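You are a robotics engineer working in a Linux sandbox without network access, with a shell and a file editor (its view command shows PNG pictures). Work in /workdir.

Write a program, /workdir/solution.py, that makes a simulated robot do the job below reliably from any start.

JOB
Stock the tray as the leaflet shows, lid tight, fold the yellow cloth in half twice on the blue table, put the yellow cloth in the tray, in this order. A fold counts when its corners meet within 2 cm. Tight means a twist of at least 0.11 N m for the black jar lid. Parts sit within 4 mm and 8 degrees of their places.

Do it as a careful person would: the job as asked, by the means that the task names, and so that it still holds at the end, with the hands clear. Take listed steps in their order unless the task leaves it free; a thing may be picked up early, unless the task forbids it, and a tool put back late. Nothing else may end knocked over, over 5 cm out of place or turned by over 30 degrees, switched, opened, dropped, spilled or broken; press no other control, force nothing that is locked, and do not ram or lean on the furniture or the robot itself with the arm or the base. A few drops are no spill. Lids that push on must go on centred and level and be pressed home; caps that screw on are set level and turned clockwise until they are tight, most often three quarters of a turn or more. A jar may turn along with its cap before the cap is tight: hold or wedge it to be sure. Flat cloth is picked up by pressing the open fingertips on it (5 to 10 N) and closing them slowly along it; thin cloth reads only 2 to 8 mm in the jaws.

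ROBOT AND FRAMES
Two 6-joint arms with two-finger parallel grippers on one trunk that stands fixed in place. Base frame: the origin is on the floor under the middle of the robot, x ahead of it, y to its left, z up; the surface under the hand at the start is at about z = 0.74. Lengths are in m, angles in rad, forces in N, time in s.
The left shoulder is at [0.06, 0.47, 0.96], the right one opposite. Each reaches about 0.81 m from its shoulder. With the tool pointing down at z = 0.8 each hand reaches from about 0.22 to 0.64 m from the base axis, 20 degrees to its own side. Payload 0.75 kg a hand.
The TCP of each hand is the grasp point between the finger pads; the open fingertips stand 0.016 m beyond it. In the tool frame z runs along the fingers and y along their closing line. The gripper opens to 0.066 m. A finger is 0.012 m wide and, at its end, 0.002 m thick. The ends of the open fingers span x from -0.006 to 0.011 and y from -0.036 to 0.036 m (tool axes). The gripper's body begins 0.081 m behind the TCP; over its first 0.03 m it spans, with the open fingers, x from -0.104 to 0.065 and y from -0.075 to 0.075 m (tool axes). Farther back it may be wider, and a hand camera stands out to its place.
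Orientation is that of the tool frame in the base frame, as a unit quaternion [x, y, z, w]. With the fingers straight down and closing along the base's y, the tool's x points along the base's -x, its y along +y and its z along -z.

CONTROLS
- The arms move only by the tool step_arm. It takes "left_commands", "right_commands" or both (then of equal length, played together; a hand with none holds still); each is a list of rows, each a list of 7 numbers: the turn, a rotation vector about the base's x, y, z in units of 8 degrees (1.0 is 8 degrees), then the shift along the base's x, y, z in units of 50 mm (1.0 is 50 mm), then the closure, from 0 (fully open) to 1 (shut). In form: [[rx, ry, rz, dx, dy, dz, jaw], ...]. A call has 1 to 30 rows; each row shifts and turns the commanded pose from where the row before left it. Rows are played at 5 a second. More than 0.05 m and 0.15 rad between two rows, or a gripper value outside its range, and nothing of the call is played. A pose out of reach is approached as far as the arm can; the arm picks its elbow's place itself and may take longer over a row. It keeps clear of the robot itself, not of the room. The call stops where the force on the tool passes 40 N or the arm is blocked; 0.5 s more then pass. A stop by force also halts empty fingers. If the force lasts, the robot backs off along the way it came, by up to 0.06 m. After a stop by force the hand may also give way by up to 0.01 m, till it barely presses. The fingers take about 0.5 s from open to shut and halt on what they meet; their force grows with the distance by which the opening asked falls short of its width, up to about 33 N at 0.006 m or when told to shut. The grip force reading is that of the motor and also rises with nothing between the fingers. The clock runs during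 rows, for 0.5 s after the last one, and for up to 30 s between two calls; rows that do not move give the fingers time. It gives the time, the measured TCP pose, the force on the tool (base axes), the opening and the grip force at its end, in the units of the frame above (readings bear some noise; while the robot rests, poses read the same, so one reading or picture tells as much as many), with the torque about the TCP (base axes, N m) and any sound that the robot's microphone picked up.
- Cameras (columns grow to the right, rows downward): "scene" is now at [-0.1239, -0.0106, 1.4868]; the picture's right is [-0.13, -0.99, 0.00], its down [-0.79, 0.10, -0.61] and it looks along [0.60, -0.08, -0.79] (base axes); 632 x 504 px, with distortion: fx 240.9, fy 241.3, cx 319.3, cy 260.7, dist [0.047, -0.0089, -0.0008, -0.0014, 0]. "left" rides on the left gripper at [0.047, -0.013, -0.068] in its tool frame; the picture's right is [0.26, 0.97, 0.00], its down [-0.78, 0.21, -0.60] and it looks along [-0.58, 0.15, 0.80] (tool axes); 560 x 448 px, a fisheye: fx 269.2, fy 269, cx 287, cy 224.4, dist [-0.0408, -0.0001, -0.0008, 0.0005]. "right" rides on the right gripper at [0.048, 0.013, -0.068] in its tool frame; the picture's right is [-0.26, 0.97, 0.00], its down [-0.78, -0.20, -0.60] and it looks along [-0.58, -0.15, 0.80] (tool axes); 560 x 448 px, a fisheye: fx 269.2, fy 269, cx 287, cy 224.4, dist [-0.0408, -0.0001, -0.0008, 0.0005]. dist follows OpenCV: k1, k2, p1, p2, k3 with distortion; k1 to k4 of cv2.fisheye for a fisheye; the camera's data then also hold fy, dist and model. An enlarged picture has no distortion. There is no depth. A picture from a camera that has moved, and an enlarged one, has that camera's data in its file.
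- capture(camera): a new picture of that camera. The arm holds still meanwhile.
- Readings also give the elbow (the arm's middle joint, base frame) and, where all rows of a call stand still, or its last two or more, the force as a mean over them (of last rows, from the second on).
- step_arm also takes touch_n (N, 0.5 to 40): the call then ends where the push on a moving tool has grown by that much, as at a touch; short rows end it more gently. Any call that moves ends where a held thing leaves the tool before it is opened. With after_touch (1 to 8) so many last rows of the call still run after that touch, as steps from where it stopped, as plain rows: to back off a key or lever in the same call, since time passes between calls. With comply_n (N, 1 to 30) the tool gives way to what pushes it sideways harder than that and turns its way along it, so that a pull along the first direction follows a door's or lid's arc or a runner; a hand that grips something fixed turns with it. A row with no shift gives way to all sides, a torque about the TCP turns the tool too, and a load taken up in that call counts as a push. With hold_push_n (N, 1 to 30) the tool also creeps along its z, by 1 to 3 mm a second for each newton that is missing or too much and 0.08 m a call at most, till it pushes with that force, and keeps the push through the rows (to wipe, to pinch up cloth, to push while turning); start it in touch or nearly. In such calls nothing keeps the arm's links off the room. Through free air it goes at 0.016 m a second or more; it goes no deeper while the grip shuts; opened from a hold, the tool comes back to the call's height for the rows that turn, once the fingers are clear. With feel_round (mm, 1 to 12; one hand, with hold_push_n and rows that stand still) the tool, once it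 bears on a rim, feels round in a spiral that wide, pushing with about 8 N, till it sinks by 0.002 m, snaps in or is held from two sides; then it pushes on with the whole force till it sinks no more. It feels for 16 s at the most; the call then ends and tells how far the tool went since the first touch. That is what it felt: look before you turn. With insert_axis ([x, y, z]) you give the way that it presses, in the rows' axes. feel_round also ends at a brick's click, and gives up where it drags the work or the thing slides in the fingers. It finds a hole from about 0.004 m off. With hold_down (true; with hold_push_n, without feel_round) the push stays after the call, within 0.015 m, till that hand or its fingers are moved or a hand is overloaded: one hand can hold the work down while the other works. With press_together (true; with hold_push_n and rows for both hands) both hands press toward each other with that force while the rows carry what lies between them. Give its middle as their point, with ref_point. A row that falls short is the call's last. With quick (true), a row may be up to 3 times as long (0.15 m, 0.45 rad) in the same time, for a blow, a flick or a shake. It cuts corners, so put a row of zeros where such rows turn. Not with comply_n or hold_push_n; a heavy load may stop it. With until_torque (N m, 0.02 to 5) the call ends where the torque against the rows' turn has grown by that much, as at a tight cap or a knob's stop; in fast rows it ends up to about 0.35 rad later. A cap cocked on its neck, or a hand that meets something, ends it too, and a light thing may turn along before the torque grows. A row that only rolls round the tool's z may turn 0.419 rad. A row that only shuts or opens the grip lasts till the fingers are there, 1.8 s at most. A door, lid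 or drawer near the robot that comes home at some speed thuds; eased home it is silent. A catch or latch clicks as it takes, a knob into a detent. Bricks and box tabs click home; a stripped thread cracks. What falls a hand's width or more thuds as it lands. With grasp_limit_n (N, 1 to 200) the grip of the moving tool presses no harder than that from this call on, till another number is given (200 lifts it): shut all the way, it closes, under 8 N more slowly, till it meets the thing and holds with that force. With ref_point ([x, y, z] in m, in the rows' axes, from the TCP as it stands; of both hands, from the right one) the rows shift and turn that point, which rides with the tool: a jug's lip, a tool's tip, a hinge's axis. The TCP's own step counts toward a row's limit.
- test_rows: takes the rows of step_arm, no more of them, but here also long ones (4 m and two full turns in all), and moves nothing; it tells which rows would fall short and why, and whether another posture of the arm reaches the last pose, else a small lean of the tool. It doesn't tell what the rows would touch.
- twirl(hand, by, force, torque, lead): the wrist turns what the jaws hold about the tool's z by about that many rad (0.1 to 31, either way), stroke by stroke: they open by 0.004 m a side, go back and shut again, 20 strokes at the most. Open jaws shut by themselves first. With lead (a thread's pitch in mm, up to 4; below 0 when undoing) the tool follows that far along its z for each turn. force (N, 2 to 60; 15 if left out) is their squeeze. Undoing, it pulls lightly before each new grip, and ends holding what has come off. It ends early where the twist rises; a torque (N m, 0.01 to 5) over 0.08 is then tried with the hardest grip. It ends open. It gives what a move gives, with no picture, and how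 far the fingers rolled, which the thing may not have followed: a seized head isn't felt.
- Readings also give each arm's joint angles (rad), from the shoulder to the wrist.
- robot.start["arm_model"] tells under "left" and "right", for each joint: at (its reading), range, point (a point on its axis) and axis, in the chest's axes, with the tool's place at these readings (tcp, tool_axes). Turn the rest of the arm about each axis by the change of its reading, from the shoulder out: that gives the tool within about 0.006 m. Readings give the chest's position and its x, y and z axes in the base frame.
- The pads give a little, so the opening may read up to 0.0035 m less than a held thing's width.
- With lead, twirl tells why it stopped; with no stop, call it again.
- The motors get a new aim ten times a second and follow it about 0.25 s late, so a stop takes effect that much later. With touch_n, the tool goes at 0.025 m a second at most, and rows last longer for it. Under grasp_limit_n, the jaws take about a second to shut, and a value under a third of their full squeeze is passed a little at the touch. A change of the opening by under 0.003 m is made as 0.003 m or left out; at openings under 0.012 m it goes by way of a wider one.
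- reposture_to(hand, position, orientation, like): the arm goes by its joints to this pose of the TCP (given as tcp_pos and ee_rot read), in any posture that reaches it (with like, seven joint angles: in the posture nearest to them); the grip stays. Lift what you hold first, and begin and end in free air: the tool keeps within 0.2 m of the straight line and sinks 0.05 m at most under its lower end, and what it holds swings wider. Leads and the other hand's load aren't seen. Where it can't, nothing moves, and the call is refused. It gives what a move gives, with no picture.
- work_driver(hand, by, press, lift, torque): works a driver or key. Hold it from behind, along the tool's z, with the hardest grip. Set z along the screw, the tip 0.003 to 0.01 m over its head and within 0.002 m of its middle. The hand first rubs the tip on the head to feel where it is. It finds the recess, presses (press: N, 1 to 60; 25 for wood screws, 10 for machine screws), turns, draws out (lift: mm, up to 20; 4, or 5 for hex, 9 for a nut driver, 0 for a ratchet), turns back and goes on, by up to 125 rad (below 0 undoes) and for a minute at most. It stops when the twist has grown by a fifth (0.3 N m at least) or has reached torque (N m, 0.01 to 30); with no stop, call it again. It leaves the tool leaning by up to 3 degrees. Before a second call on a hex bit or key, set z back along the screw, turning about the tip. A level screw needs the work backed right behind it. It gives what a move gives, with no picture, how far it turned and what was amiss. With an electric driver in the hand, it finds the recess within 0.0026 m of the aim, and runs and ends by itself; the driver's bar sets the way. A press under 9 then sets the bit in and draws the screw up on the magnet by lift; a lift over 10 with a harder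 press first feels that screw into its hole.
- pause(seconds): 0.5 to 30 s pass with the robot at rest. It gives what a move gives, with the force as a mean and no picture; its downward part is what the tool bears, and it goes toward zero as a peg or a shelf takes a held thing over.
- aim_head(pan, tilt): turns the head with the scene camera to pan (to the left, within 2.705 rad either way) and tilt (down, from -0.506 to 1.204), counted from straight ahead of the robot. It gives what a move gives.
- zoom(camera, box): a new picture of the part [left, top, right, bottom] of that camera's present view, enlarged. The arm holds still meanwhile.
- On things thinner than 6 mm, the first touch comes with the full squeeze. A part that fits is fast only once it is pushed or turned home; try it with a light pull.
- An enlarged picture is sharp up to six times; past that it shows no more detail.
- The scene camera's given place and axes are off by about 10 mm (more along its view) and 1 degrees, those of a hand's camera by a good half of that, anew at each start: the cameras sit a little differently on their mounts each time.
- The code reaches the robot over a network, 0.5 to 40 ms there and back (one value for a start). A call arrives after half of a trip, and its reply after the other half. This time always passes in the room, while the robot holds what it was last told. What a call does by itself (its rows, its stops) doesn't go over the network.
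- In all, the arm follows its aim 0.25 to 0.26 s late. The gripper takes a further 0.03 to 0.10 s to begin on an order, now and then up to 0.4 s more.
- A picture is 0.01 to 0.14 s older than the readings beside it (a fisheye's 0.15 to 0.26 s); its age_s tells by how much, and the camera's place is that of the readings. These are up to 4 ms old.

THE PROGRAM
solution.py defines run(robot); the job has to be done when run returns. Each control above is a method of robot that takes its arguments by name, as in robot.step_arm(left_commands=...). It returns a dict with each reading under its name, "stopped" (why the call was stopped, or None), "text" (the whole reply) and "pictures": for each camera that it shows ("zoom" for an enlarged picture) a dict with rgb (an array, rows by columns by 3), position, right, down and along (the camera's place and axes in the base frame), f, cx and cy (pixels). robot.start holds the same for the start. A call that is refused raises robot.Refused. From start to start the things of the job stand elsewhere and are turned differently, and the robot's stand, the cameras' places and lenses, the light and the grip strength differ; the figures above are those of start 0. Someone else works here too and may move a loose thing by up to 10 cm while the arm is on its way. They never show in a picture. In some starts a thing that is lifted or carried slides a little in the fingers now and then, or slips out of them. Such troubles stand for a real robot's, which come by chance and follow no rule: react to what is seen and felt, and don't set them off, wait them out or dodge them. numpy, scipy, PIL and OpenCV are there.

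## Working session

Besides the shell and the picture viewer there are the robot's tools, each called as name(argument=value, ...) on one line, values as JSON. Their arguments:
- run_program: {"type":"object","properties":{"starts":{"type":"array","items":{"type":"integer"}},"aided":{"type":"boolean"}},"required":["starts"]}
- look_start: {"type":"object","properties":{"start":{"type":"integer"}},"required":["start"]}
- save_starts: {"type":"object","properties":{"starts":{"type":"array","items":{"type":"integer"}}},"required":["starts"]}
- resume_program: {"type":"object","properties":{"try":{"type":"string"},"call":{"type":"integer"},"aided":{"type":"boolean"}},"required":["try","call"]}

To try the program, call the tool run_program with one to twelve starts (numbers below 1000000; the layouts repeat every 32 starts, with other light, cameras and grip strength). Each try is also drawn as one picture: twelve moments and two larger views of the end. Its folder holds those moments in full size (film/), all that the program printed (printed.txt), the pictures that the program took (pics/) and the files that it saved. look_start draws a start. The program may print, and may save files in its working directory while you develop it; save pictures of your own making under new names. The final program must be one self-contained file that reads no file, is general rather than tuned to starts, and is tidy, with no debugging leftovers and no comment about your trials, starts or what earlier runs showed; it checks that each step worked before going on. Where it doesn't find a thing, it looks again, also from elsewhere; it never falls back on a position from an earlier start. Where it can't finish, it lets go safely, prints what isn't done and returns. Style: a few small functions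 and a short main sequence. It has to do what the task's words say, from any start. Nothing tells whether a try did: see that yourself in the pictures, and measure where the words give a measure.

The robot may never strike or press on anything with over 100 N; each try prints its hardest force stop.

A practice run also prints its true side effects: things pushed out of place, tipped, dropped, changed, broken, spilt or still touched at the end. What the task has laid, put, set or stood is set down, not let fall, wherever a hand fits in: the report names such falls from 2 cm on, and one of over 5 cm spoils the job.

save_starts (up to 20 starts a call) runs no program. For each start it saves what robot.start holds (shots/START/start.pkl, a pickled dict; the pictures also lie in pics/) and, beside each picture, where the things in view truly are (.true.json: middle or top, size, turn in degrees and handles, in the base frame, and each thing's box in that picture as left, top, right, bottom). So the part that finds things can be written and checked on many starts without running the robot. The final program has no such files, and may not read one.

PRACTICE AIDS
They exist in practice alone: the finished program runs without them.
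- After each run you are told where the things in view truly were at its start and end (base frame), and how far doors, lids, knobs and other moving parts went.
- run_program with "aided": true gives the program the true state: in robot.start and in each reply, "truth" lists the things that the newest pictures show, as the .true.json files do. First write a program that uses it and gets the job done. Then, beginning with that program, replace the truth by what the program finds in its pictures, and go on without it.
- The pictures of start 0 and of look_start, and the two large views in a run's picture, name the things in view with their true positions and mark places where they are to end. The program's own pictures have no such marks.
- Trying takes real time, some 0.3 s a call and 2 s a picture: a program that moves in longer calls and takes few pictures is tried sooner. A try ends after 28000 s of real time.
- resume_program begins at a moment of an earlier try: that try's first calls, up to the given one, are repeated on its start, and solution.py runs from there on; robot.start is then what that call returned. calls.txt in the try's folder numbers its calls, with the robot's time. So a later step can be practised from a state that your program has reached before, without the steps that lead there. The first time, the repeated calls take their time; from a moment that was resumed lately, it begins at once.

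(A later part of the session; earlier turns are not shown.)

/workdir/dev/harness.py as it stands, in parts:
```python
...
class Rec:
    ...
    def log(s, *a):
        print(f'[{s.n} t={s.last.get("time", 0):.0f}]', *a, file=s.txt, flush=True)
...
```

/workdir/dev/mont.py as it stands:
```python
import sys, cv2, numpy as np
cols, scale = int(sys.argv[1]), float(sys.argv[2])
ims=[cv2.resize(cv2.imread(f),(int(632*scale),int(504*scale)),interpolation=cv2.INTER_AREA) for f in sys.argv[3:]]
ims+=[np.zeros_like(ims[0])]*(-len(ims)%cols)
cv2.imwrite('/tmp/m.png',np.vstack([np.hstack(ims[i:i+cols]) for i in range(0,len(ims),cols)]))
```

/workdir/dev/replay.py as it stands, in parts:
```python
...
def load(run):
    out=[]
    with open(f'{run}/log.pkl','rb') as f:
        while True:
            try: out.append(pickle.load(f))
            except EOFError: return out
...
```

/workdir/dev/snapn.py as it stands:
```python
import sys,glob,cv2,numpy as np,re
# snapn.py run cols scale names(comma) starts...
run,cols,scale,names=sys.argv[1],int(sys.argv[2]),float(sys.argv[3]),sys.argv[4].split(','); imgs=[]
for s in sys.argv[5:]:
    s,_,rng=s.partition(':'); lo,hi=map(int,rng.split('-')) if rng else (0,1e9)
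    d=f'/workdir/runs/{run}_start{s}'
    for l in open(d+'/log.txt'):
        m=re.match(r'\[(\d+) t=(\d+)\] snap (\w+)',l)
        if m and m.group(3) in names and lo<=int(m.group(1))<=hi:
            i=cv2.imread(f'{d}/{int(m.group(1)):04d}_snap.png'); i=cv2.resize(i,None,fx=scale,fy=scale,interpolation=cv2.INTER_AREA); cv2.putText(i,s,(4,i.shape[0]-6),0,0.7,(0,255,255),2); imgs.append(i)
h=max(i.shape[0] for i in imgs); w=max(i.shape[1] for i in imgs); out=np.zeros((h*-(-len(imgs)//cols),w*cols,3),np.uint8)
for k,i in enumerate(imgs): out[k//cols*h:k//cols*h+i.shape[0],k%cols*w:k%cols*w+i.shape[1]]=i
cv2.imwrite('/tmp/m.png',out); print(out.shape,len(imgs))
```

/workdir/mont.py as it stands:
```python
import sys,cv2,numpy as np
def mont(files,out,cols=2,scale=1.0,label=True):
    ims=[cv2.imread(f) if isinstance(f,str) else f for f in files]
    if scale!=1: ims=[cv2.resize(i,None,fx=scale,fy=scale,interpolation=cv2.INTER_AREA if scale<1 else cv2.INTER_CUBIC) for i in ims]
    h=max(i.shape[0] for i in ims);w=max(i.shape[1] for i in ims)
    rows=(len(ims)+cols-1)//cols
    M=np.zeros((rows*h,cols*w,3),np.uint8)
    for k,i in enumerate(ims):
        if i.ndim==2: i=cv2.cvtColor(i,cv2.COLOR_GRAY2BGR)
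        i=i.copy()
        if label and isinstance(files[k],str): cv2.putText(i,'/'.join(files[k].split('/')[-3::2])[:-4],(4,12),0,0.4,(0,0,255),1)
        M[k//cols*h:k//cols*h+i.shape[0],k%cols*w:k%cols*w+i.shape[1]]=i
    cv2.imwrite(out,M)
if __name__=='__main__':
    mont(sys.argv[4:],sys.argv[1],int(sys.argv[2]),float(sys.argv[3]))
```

```bash
cd /workdir && python3 dev/mont.py 4 0.62 runs/033_start20/0248_snap.png $(ls runs/033_start20/*_hang.png | head -1) $(ls runs/033_start20/*_laid.png | head -1) runs/033_start20/0221_snap.png runs/033_start15/0224_snap.png $(ls runs/033_start15/*_hang.png | head -2|tail -1) $(ls runs/033_start15/*_laid.png | head -2|tail -1) runs/033_start15/0198_snap.png runs/033_start6/0232_snap.png $(ls runs/033_start6/*_hang.png | head -5|tail -1) $(ls runs/033_start6/*_laid.png | head -5|tail -1) runs/033_start6/0205_snap.png runs/033_start10/0320_snap.png $(ls runs/033_start10/*_hang.png | head -1) $(ls runs/033_start10/*_laid.png | head -1) runs/033_start10/0294_snap.png
```

```text
(no output)
```

View /tmp/m.png

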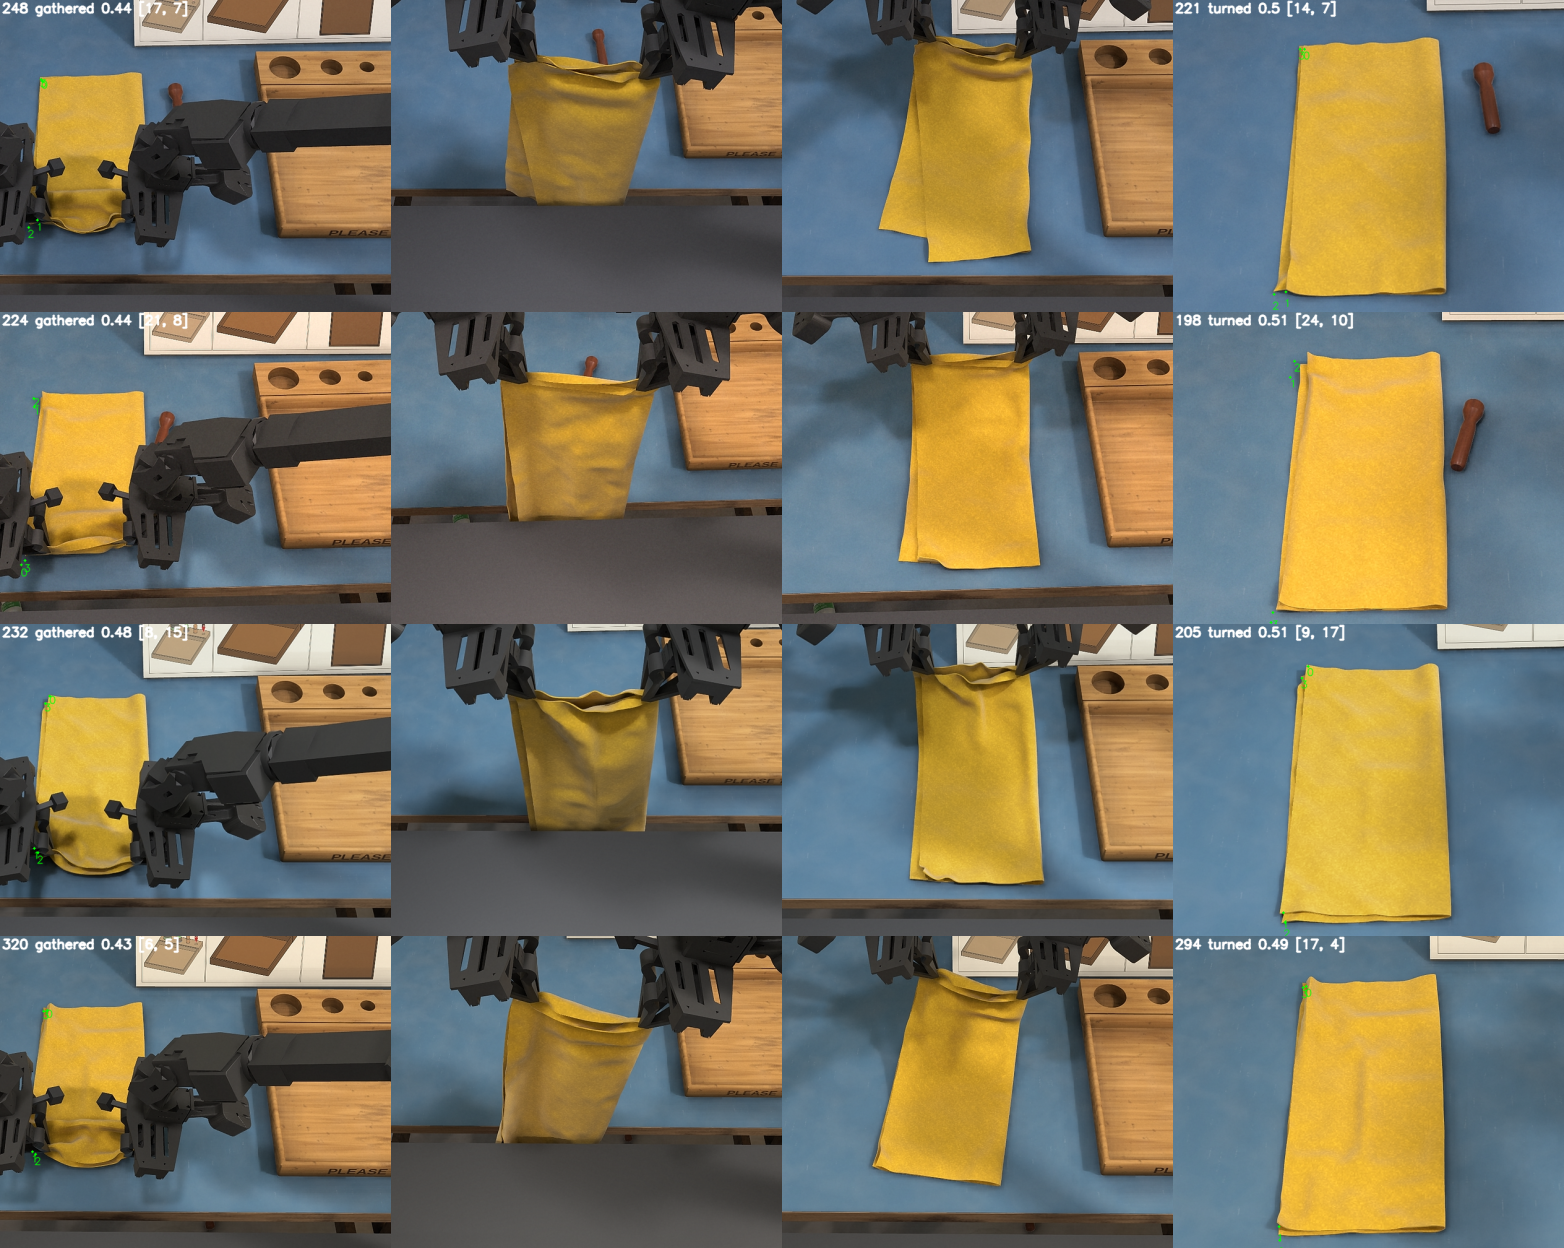

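```bash
cd /workdir && for r in 032 033; do for d in runs/${r}_start*; do awk -v d=$d '/snap turned/{f=1} /snap gathered/{f=0} f&&/\] (sweep|spot)/{print substr(d,6), $0}' $d/log.txt | cut -c1-150; done; done | grep "left\|right.*moved" | sed 's/\[[0-9]* t=[0-9]*\]//' | grep -v spot
```

```text
032_start0  sweep left 0.0025 moved [23.8 -4.9  0.2] off [-0.5  1.9 -1.1] [-5.2  2.9  9. ] 
032_start0  sweep right 0.0027 moved [20.3  6.8 -0. ] off [ 0.3  0.  -1.5] [-3.7 -5.9 10.9] 
032_start1  sweep left 0.0029 moved [24.5 -2.1  0.4] off [ 0.7  1.  -2.4] [-5.   4.2  7.7] 
032_start1  sweep right 0.0038 moved [27.   9.  -0.3] off [ 0.4 -0.  -0.8] [-7.5 -7.6 11.6] 
032_start11  sweep left 0.0072 moved [26.4 -3.7 -0.1] off [-1.3  1.4 -2.7] [-3.7  1.7  8.9] 
032_start11  sweep right 0.0024 moved [24.2  9.5 -0.1] off [ 0.3 -2.4 -1.5] [ -6.7 -10.   10. ] 
032_start11  sweep left 0.0048 moved [26.2 -6.7 -0.3] off [ 1.4 -1.  -2. ] [-8.3  5.5 10.8] 
032_start13  sweep left 0.0075 moved [25.6 -4.5  0.1] off [-0.   0.5 -1.5] [-6.1  4.4  8.5] 
032_start13  sweep right 0.0079 moved [25.7  7.7 -0.3] off [-1.2 -1.7 -0.7] [-6.1 -8.2 10. ] 
032_start13  sweep left 0.0032 moved [26.5 -2.9  0.7] off [ 0.9 -0.2 -1.5] [-5.2  3.7  9.1] 
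032_start14  sweep left 0.0331 moved [-4.6 -1.9 -0.8] off [ 1.4 -1.7 -2.4] [-0.9  0.4  3.4] stopped in row 2 (left hand): the force on the 
032_start14  sweep right 0.0328 moved [-2.7  1.5 -0.4] off [ 0.6 -0.  -1.6] [3.3 6.4 2.5] stopped in row 2 (left hand): the force on the to
032_start14  sweep left 0.0023 moved [25.4 -1.8  0.3] off [ 0.3 -0.2 -2.5] [-4.5  0.9  9.7] 
032_start18  sweep left 0.0031 moved [25.5 -1.4  0.4] off [-0.5  1.2 -1.5] [-5.8  5.2 11.9] 
032_start18  sweep right 0.0029 moved [21.   8.2  0. ] off [ 0.3  0.4 -2. ] [-5.  -6.8 10.6] 
032_start19  sweep left 0.0417 moved [-3.9 -0.7 -0.3] off [-0.4 -1.9 -1.9] [-1.8  1.2  3.5] stopped in row 1 (right hand): the force on the
032_start19  sweep right 0.0406 moved [-1.8  1.2  0. ] off [ 0.3 -1.  -0.5] [1.3 3.  0.5] stopped in row 1 (right hand): the force on the t
032_start19  sweep left 0.0087 moved [23.6 -3.8 -1.4] off [ 0.9 -3.5 -0.4] [-7.1  3.7  7.9] 
032_start19  sweep left 0.0039 moved [19.9 -4.5 -1.4] off [ 0.9 -2.  -0.1] [-6.3  1.1  9.6] 
032_start2  sweep left 0.0078 moved [22.4 -3.7  1. ] off [ 0.2  1.7 -3. ] [-6.7  4.4  9.8] 
032_start2  sweep right 0.0031 moved [23.9  8.3  0.3] off [-0.1  0.8 -1.5] [-5.4 -7.1 11. ] 
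032_start2  sweep left 0.0086 moved [24.5 -3.7  0.4] off [-0.   1.2 -2.8] [-6.4  3.6  9. ] 
032_start2  sweep left 0.0074 moved [22.9 -3.5 -0.1] off [ 0.7 -1.3 -2.5] [-5.8  3.3  9.8] 
032_start3  sweep left 0.0081 moved [23.  -4.6  0.2] off [ 0.2  1.2 -0.2] [-5.8  3.9  8.3] 
032_start3  sweep right 0.0032 moved [23.3  4.8  0.3] off [ 0.4 -0.6 -0.3] [-5.8 -8.4 10.5] 
032_start3  sweep left 0.0064 moved [29.8 -5.9  0.4] off [-0.1 -1.2 -0.1] [-6.1  5.  12.4] 
032_start3  sweep left 0.0082 moved [25.3 -2.7 -0.3] off [ 0.4  1.1 -0.1] [-6.6  4.8 10. ] 
032_start4  sweep left 0.0335 moved [-7.9 -0.5 -0.6] off [ 1.5 -1.6 -2. ] [-4.6  2.7  8. ] stopped in row 2 (right hand): the force on the 
032_start4  sweep right 0.0415 moved [-2.7  0.6 -0.6] off [ 1.7 -0.7 -0.8] [2.1 4.5 3.8] stopped in row 2 (right hand): the force on the to
032_start4  sweep left 0.0042 moved [24.5 -3.9 -1.4] off [ 2.4 -4.4 -0.1] [-6.1  3.2  8.8] 
032_start5  sweep left 0.0343 moved [-7.2 -0.7 -0.6] off [-1.3  0.4 -1.5] [-4.6  2.1  8.6] stopped in row 2 (right hand): the force on the 
032_start5  sweep right 0.0413 moved [-2.2  0.8 -0.1] off [-0.1 -0.2 -0.7] [3.4 6.6 2.7] stopped in row 2 (right hand): the force on the to
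032_start5  sweep left 0.0086 moved [22.  -2.5 -1. ] off [ 0.5 -1.1  0.2] [-7.4  3.1  9.7] 
032_start5  sweep left 0.009 moved [18.6 -5.7 -0.8] off [ 0.2 -0.8  0.5] [-9.5  3.5  9.9] 
033_start10  sweep left 0.0057 moved [25.9 -4.4  0.4] off [-0.4  1.7 -1.2] [-5.8  2.2  9.5] 
033_start10  sweep right 0.0078 moved [24.8  5.8 -0.3] off [-0.3 -0.1  0.9] [-6.8 -8.6  9.4] 
033_start11  sweep left 0.002 moved [17.1 -4.   0.3] off [-1.5  2.5 -2.8] [-5.5  3.   9.5] 
033_start11  sweep right 0.0428 moved [-1.6  0.2  0.2] off [ 1.9 -1.  -1.5] [ 0.3 -1.1  0.3] stopped in row 2 (right hand): the force on th
033_start15  sweep left 0.0312 moved [-4.9 -1.4 -0.5] off [ 0.5  1.  -0.8] [-0.7  0.5  0.2] stopped in row 2 (left hand): the force on the 
033_start15  sweep right 0.0024 moved [22.3  4.7 -0.2] off [-0.2  0.7 -1.7] [-5.7 -6.3 11. ] 
033_start16  sweep left 0.0024 moved [16.3 -2.1  0.4] off [ 0.1 -0.3 -2. ] [-5.7  4.4 10.8] 
033_start16  sweep right 0.0059 moved [22.1  5.3 -0.3] off [ 0.3 -1.1 -1.4] [-7.5 -9.5  9.8] 
033_start20  sweep left 0.0074 moved [24.7 -2.9  0.7] off [-1.9  0.  -0.4] [-6.1  4.2  9.1] 
033_start20  sweep right 0.0031 moved [22.9  6.1 -0.3] off [0.7 1.5 0.8] [-5.9 -8.6 11.5] 
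033_start4  sweep left 0.0032 moved [15.7 -2.5  0.1] off [ 1.1  0.4 -1.6] [-5.6  4.3 11. ] 
033_start4  sweep right 0.0028 moved [24.1  5.9 -0. ] off [-1.5 -0.7 -0.5] [-6.6 -8.   9.5] 
033_start6  sweep left 0.0025 moved [18.2 -3.1  0.5] off [ 0.8  0.2 -0.7] [-2.3  1.1  7.3] 
033_start6  sweep right 0.0231 moved [-4.5  2.  -0.6] off [ 0.5 -0.6 -0.7] [1.7 4.9 0.2] stopped in row 3 (right hand): the force on the to
033_start7  sweep left 0.0027 moved [17.4 -4.4  0.2] off [ 0.6  2.  -1. ] [-2.1  1.1  7.5] 
033_start7  sweep right 0.0065 moved [21.1  4.4 -0.3] off [ 1.1 -0.1 -1.2] [-6.  -8.1 10.2] 
033_start9  sweep left 0.008 moved [26.7 -7.5 -0. ] off [-0.6  1.9 -2.4] [-5.3  4.   9.4] 
033_start9  sweep right 0.0025 moved [23.5  6.3 -0.1] off [-1.4 -2.6 -0.6] [-6.  -7.6 10.6] 
```

```bash
cd /workdir && python3 dev/snapn.py 033 7 0.42 spread,trouble 0 1 17 && grep -h "trouble\|chord\|\] step" runs/033_start1/log.txt | cut -c1-170
```

```text
(1060, 1855, 3) 31
[76 t=110] step 0.28 end 0.159 0.016 -174
[76 t=110] chord 11 None None
[93 t=136] step 0.39 end 0.32 0.031 147
[93 t=136] chord 11 None None
[113 t=167] step 0.4 end 0.149 0.031 -146
[113 t=167] chord 11 None None
[133 t=198] step 0.35 end 0.148 0.028 -161
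[133 t=198] chord 11 None None
[153 t=228] step 0.37 end 0.088 0.01 -148
[153 t=228] chord 8.5 [array([0.3003, 0.043 , 0.742 ])] (1, np.float64(5.38077582396851))
[172 t=262] step 0.54 end 0.304 0.024 -146
[172 t=262] chord 5.6 [array([ 0.5536, -0.0798,  0.742 ])] (1.5, np.float64(1.4476146683976079))
[191 t=291] step 0.47 end 0.258 0.028 -140
[191 t=291] chord 11 None None
[211 t=322] step 0.32 end 0.084 0.033 -180
[211 t=322] chord 6.7 [array([ 0.3449, -0.0151,  0.742 ])] (1, np.float64(1.4366673092455315))
[230 t=354] step 0.53 end 0.296 0.02 140
[230 t=354] chord 7.7 [array([ 0.5923, -0.1109,  0.742 ])] (1.5, np.float64(2.021882661853199))
[262 t=397] step 0.59 end 0.305 0.04 -140
[262 t=397] chord 8.5 [array([ 0.5366, -0.1004,  0.742 ])] (2.0, np.float64(3.8630293062762946))
[280 t=426] trouble practice time is up
[281 t=426] snap trouble ([[0.505, 0.27, 0.764], [0.323, 0.095, 0.759], [0.559, -0.083, 0.742], [0.462, 0.08, 0.751]], 0.55) [253, 296, 190, 195, 358, 140] [('left', arra
```

View /tmp/m.png

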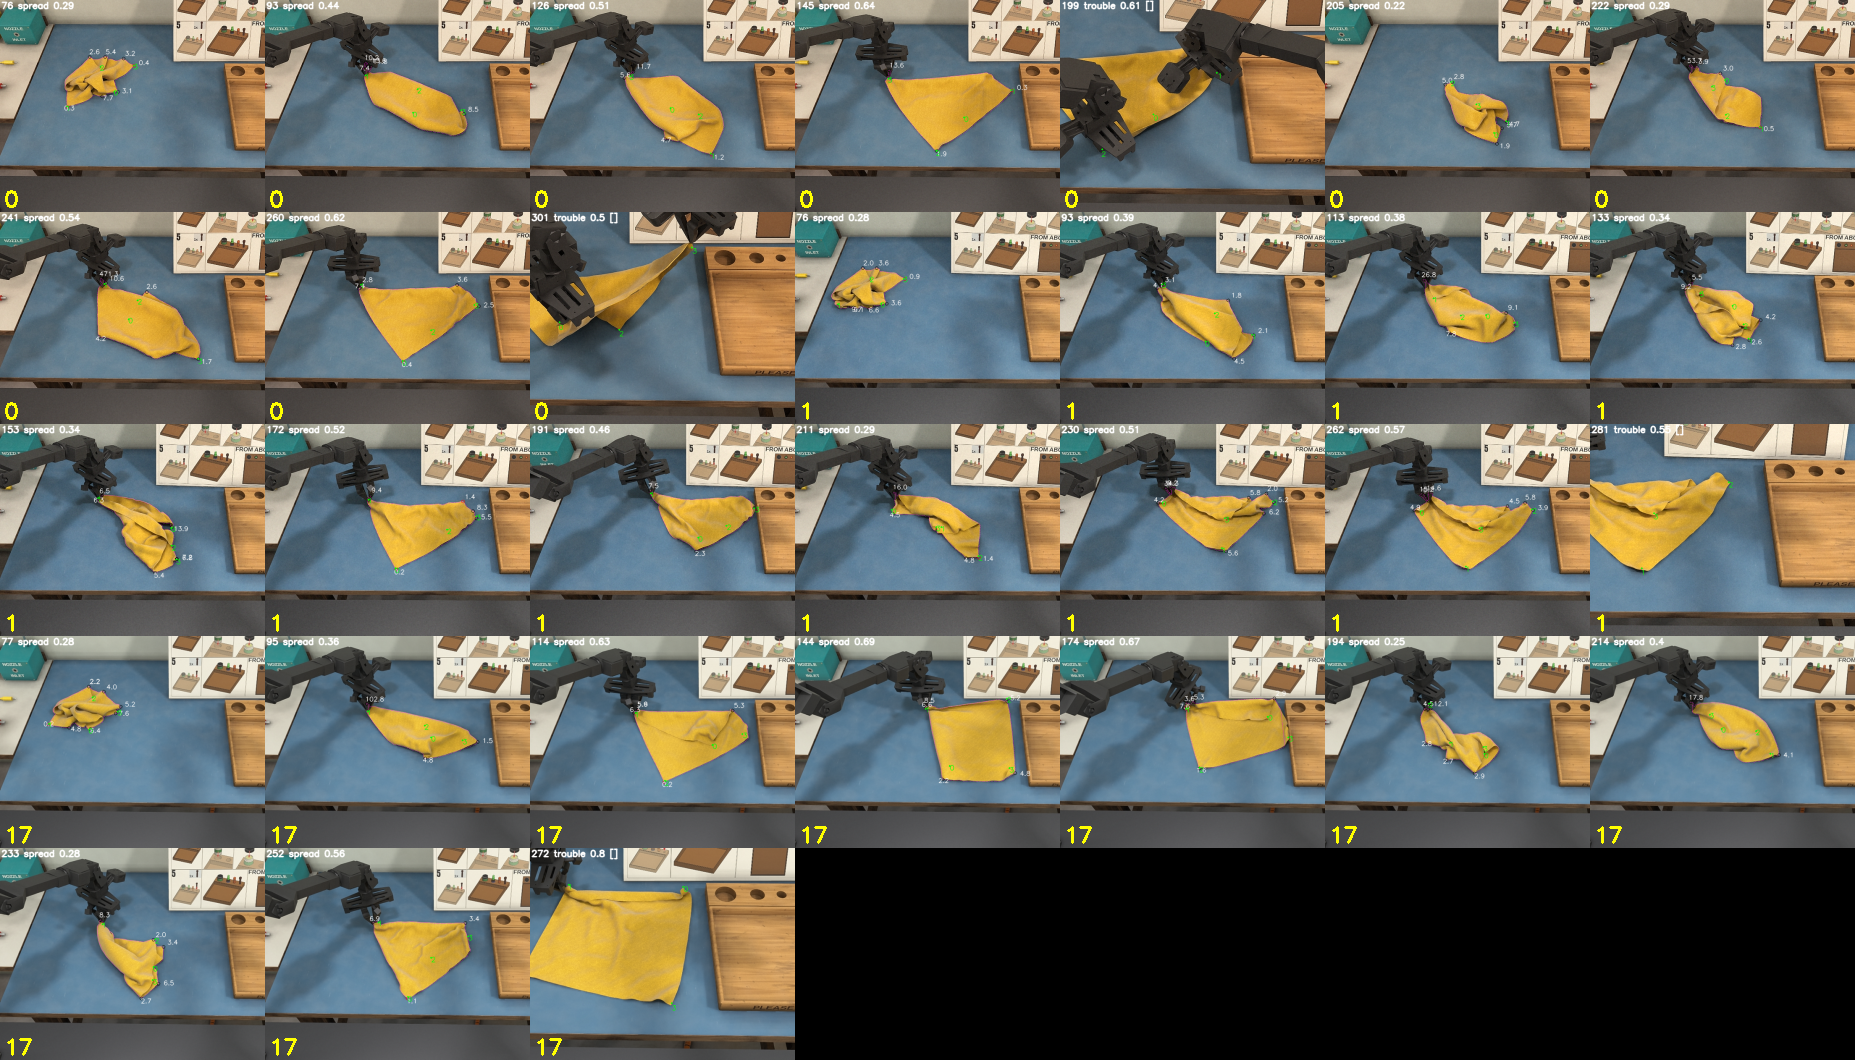

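```bash
cd /workdir && awk -F'[[ ]' '$2>=145 && $2<=199' runs/033_start0/log.txt | grep -v "\] move \|\] press" | cut -c1-230; echo; awk -F'[[ ]' '$2>=260' runs/033_start0/log.txt | grep -v "\] move \|\] press" | cut -c1-230; grep -B8 "trouble the cloth could not be carried" runs/033_start10/log.txt | cut -c1-230
```

```text
[145 t=217] snap spread ([[0.403, 0.02, 0.741], [0.506, -0.13, 0.747], [0.29, 0.095, 0.745], [0.54, 0.268, 0.761]], 0.64) [182, 312, 304, 284, 136, 400] [('left', array([0.548, 0.265, 0.762]), 0.002)]
[145 t=217] step 0.68 end 0.313 0.016 -140
[146 t=221] move2 left [0.5493 0.2647 0.8781] [-1.5  0.2 -3.8  0.   0.6  0.1] [ 1.8 -0.6 -4.6] 0.04 
[150 t=234] spot left [0.2968 0.0887 0.742 ] [-1. -2.  0.] 0.8
[158 t=244] spot right [ 0.484  -0.1344  0.742 ] [-1.  0.  0.] 0.7
[165 t=252] sweep left 0.0034 moved [9.4 4.4 0.5] off [ 0.7  0.9 -0.2] [-2.7 -1.1 11.1] 
[165 t=252] sweep right 0.0 moved [17.6 14.5  0.4] off [ 1.3  0.3 -0.4] [-8.8 -8.6  9.9] 
[166 t=253] move2 left [0.3095 0.0977 0.7649] [ 5.1  8.5 -2.   0.3  0.5  0.8] [ 5.3 -7.9 -6.1] 0.0016 
[166 t=253] move2 right [ 0.5054 -0.1143  0.7649] [-3.7 -1.9 -7.4 -0.2  1.1 -0.1] [10.6 10.8 -4. ] 0.0 
[168 t=254] pinch left [0.2958 0.0867 0.742 ] -140 [ 0.03  0.03 -1.  ] width 0.0016 0 tips [0.3163 0.1051 0.747 ] truth ([[0.403, 0.02, 0.741], [0.513, -0.125, 0.741], [0.311, 0.113, 0.757], [0.532, 0.274, 0.741]], 0.61)
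[170 t=255] pinch right [ 0.483  -0.1344  0.742 ] -140 [ 0.25 -0.24 -0.94] width 0.0 0 tips [ 0.5067 -0.1216  0.7433] truth ([[0.403, 0.02, 0.741], [0.513, -0.125, 0.741], [0.311, 0.113, 0.757], [0.532, 0.274, 0.741]], 0.61)
[171 t=257] move2 right [ 0.4763 -0.0926  0.852 ] [-4.7 -2.4 -7.1 -0.3  0.2  0. ] [ 2.5  2.1 -4.9] 0.03 
[174 t=259] spot right [ 0.4922 -0.1267  0.742 ] [-10.  -3.   0.] 0.8
[181 t=267] sweep right 0.0 moved [17.5 14.1  0.4] off [ 0.5  1.3 -0.6] [-6.2 -7.2  9.8] 
[182 t=268] move2 right [ 0.5037 -0.1091  0.7647] [-3.7 -3.1 -7.6 -0.8  1.  -0.5] [ 5.1  5.  -2.8] 0.0 
[184 t=268] pinch right [ 0.4822 -0.1297  0.742 ] -140 [ 0.25 -0.24 -0.94] width 0.0 1 tips [ 0.5048 -0.1178  0.7429] truth ([[0.403, 0.019, 0.741], [0.512, -0.123, 0.741], [0.311, 0.113, 0.759], [0.533, 0.274, 0.741]], 0.61)
[185 t=271] move2 right [ 0.4751 -0.0883  0.8517] [-1.2 -2.1 -4.3 -0.1  0.1 -0. ] [ 2.5  2.9 -5.3] 0.03 
[188 t=273] spot right [ 0.4914 -0.122   0.742 ] [-9. -6.  0.] 0.9
[195 t=281] sweep right 0.0036 moved [18.  14.1  0.6] off [ 2.9  0.2 -0.7] [-10.3  -9.   10.3] 
[196 t=282] move2 right [ 0.5067 -0.1084  0.7648] [-4.9 -3.6 -7.5 -0.3  1.3  0.1] [11.3 12.3 -2.7] 0.0 
[198 t=283] pinch right [ 0.4824 -0.128   0.742 ] -140 [ 0.25 -0.24 -0.94] width 0.0 2 tips [ 0.5069 -0.1173  0.7429] truth ([[0.404, 0.019, 0.741], [0.514, -0.119, 0.741], [0.312, 0.113, 0.76], [0.533, 0.274, 0.741]], 0.61)
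[198 t=283] trouble the cloth could not be picked up
[199 t=283] snap trouble ([[0.404, 0.019, 0.741], [0.514, -0.119, 0.741], [0.312, 0.113, 0.76], [0.533, 0.274, 0.741]], 0.61) [176, 308, 274, 286, 133, 393] [('left', array([0.316, 0.105, 0.747]), 0.0016)]

[260 t=390] snap spread ([[0.298, 0.106, 0.741], [0.557, 0.261, 0.771], [0.4, 0.028, 0.742], [0.499, -0.108, 0.741]], 0.62) [303, 282, 168, 294, 128, 375] [('left', array([0.549, 0.258, 0.765]), 0.0017)]
[260 t=390] step 0.65 end 0.313 0.015 -140
[261 t=394] move2 left [0.5508 0.2583 0.8811] [-2.   0.7 -4.8  0.3  0.4 -0.1] [ 2.5 -0.7 -4.7] 0.0396 
[265 t=407] spot left [0.3013 0.095  0.742 ] [ 1. -2.  0.] 0.6
[273 t=418] spot right [ 0.4883 -0.1278  0.742 ] [-2.  2.  0.] 0.9
[280 t=426] sweep left 0.003 moved [9.4 4.  0.6] off [ 2.4 -2.5  0.3] [-1.8 -1.6 10.8] 
[280 t=426] sweep right 0.0006 moved [15.2 12.   0.8] off [1.3 1.4 0.4] [-9.9 -8.4 10.5] 
[281 t=426] move2 left [0.3175 0.1004 0.7654] [ 4.8  7.6 -3.3  0.2 -0.1  0.6] [ 5.2 -7.4 -6.1] 0.0025 
[281 t=426] move2 right [ 0.5061 -0.1069  0.7658] [-1.5 -1.  -7.5 -0.4  0.5 -0. ] [12.4 10.3 -4.5] 0.0 
[283 t=427] pinch left [0.3023 0.093  0.742 ] -140 [ 0.03  0.03 -1.  ] width 0.0025 0 tips [0.324  0.1071 0.7463] truth ([[0.32, 0.115, 0.753], [0.541, 0.282, 0.747], [0.4, 0.028, 0.743], [0.507, -0.103, 0.74]], 0.58)
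[285 t=428] pinch right [ 0.4863 -0.1258  0.742 ] -140 [ 0.03  0.03 -1.  ] width 0.0 0 tips [ 0.506  -0.1093  0.7427] truth ([[0.32, 0.115, 0.754], [0.541, 0.282, 0.747], [0.4, 0.028, 0.743], [0.507, -0.103, 0.74]], 0.58)
[286 t=430] move2 right [ 0.5007 -0.1104  0.8592] [-1.  -1.3 -4.6 -0.3  0.5 -0.1] [ 3.7  2.8 -4.6] 0.03 
[289 t=432] spot right [ 0.4955 -0.1181  0.742 ] [-15.  -8.   0.] 1.0
[296 t=440] sweep right 0.0018 moved [15.6 12.4  0.7] off [4.3 1.8 0.3] [-9.3 -8.6  9.7] 
[297 t=441] move2 right [ 0.5036 -0.1066  0.7656] [-2.9 -1.9 -7.4 -0.6  0.8  0.1] [11.8 10.2 -4.3] 0.0017 
[299 t=442] pinch right [ 0.4805 -0.1261  0.742 ] -140 [ 0.03  0.03 -1.  ] width 0.0017 1 tips [ 0.5024 -0.1096  0.7424] truth ([[0.32, 0.115, 0.755], [0.541, 0.282, 0.747], [0.4, 0.028, 0.743], [0.499, -0.102, 0.74]], 0.57)
[300 t=443] move2 left [0.215  0.2043 1.086 ] [ 101.5  -88.9 -194.     0.8    0.    39.5] [ 1.7 -0.7 -5.4] 0.0025 
[300 t=443] move2 right [ 0.215  -0.0803  1.086 ] [ 263.5  -27.4 -166.4    0.    -1.2   34.4] [ 9.4  8.4 -2. ] 0.0016 
[300 t=443] trouble the cloth could not be carried
[301 t=443] snap trouble ([[0.314, 0.122, 0.883], [0.459, 0.262, 0.748], [0.395, 0.027, 0.742], [0.473, -0.109, 0.899]], 0.5) [243, 244, 222, 281, 188, 401] [('left', array([0.318, 0.114, 0.876]), 0.0025), ('right', array([ 0.48 ,
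[135 t=204] sweep left 0.0021 moved [9.8 1.8 0.6] off [ 2.2 -1.8 -0.2] [-2.6 -3.5 11.1] 
[135 t=204] sweep right 0.0045 moved [15.3 12.7  0. ] off [0.7 0.5 0.5] [-9.4 -9.2  9.5] 
[136 t=206] move2 left [0.3294 0.0994 0.7649] [ 5.2  6.9 -4.6  0.2  0.   0.5] [ 6.3 -8.8 -6.1] 0.0021 
[136 t=206] move2 right [ 0.521  -0.1142  0.7655] [-3.3  0.3 -7.2  0.1  1.  -0.1] [10.8 11.3 -4.6] 0.0009 
[138 t=206] pinch left [0.314  0.0936 0.742 ] -140 [ 0.03  0.03 -1.  ] width 0.0021 0 tips [0.3366 0.1051 0.7445] truth ([[0.323, 0.115, 0.745], [0.517, -0.119, 0.749], [0.429, 0.049, 0.741], [0.547, 0.283, 0.75]], 0.65)
[140 t=207] pinch right [ 0.5015 -0.1327  0.742 ] -140 [ 0.25 -0.24 -0.94] width 0.0009 0 tips [ 0.5227 -0.1193  0.7441] truth ([[0.323, 0.115, 0.745], [0.517, -0.119, 0.749], [0.429, 0.049, 0.741], [0.547, 0.283, 0.75]], 0.65)
[141 t=209] move2 left [0.2242 0.21   1.086 ] [ 105.4  -99.  -192.7    1.1    0.    40. ] [ 0.3 -0.3 -5.7] 0.0021 
[141 t=209] move2 right [ 0.2219 -0.0855  1.086 ] [ 276.8  -34.2 -165.6    1.    -4.5   35.5] [12.6 10.4 -0.2] 0.0009 
[141 t=209] trouble the cloth could not be carried
```

```bash
cd /workdir && cat > dev/call.py <<'E'
import sys,pickle
f=open(f'/workdir/runs/{sys.argv[1]}/log.pkl','rb'); want=[int(a) for a in sys.argv[2:]]
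while True:
    try: n,name,kw,r=pickle.load(f)
    except EOFError: break
    if n in want: print(n,name,{k:(len(v) if isinstance(v,list) and len(v)>3 else v) for k,v in kw.items()}); print(r['text'][:1100])
E
python3 dev/call.py 033_start0 300; grep -h "sweep right.*stopped" runs/033_start11/log.txt | cut -c1-30;  python3 dev/call.py 033_start11 201 202
```

```text
300 step_arm {'left_commands': 15, 'right_commands': 15}
time: 443.4
left_tcp_pos: [0.3182, 0.1184, 0.891]
left_ee_rot: [0.905, -0.424, -0.002, -0.016]
left_ft_force: [1.7, -0.7, -5.4]
left_ft_torque: [-0.12, -0.16, 0.01]
left_grip_width: 0.0025
left_grip_force: 5.7
left_joint angles: [0.949, 0.384, 0.0, 1.618, -0.028, 1.159, -3.058]
left_elbow: [0.1583, 0.334, 1.216]
left hand out of reach, approached as far as the arm can: row 5 (row 5: joint 6 at its end (1 is at the shoulder); short by 0.029 m and 0.087 rad)
right_tcp_pos: [0.4805, -0.1043, 0.9213]
right_ee_rot: [0.876, -0.483, -0.001, -0.018]
right_ft_force: [9.4, 8.4, -2.0]
right_ft_torque: [0.08, -0.2, -0.01]
right_grip_width: 0.0016
right_grip_force: 5.8
right_joint angles: [0.71, 0.766, 0.0, 0.853, 0.014, 1.489, -1.426]
right_elbow: [0.2499, -0.3061, 1.1352]
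left joints allow a turn about the tool's z of: [0.0, -6.109]
right joints allow a turn about the tool's z of: [4.363, -1.571]
chest position: [-0.0001, 0.0, 0.9599]
chest axes: [[1.0, 0.0, 0.0], [0.0, 1.0, 0.0], [0.0, 0.0, 1.0]]
head pan, tilt: [0.002, 0.878]
[203 t=307] sweep right 0.0428
201 step_arm {'right_commands': [[-0.03835639589563482, -0.040489535589687445, 0.045732051947403714, 0.0160452489668661, -0.022004590686086622, -0.06115556304328251, 0.25757575757575757]]}
time: 305.0
left_tcp_pos: [0.3074, 0.1355, 0.7651]
left_ee_rot: [0.726, -0.676, 0.116, 0.046]
left_ft_force: [0.9, -1.6, -5.3]
left_ft_torque: [-0.03, -0.14, 0.01]
left_grip_width: 0.0018
left_grip_force: 11.9
left_joint angles: [0.908, 0.471, 0.0, 2.035, 0.147, 0.393, 2.419]
left_elbow: [0.1771, 0.3211, 1.2]
right_tcp_pos: [0.3034, 0.0107, 0.7657]
right_ee_rot: [0.639, 0.753, 0.142, -0.068]
right_ft_force: [-5.9, -9.7, 3.4]
right_ft_torque: [0.02, 0.08, -0.05]
right_grip_width: 0.0488
right_grip_force: 0.1
right_joint angles: [1.075, 0.731, 0.0, 1.517, 0.131, 0.59, 2.382]
right_elbow: [0.1761, -0.2552, 1.1439]
right joints allow a turn about the tool's z of: [0.698, -5.411]
chest position: [0.0, -0.0, 0.9601]
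chest axes: [[1.0, 0.0, 0.0], [0.0, 1.0, 0.0], [0.0, 0.0, 1.0]]
head pan, tilt: [0.002, 0.88]
202 step_arm {'hold_push_n': 7, 'insert_axis': [-0.004316744942430629, 0.0009626926447140562, -0.999990219419157], 'right_commands': 5}
time: 306.5
left_tcp_pos: [0.3074, 0.1354, 0.7653]
left_ee_rot: [0.726, -0.676, 0.117, 0.047]
left_ft_force: [1.4, -2.5, -5.0]
left_mean force: [1.39, -2.54, -4.68]
left_ft_torque: [-0.06, -0.13, 0.0]
left_grip_width: 0.0018
left_grip_force: 11.1
left_joint angles: [0.908, 0.471, 0.0, 2.035, 0.147, 0.393, 2.419]
left_elbow: [0.1771, 0.3211, 1.2]
right_tcp_pos: [0.3042, 0.0109, 0.7601]
right_ee_rot: [0.634, 0.757, 0.143, -0.067]
right_ft_force: [-7.6, -15.2, 16.7]
right_mean force: [-5.22, -9.88, 9.9]
right_ft_torque: [-0.52, 0.6, 0.28]
right_grip_width: 0.0496
right_grip_force: 2.3
right_joint angles: [1.073, 0.744, 0.0, 1.517, 0.134, 0.578, 2.367]
right_elbow: [0.1781, -0.2531, 1.1409]
right joints allow a turn about the tool's z of: [0.698, -5.411]
chest position: [-0.0002, -0.0002, 0.9601]
chest axes: [[1.0, 0.0, 0.0002], [0.0, 1.0, 0.0002], [-0.0002, -0.0002, 1.0]]
head pan, tilt: [0.002, 0.88]
```

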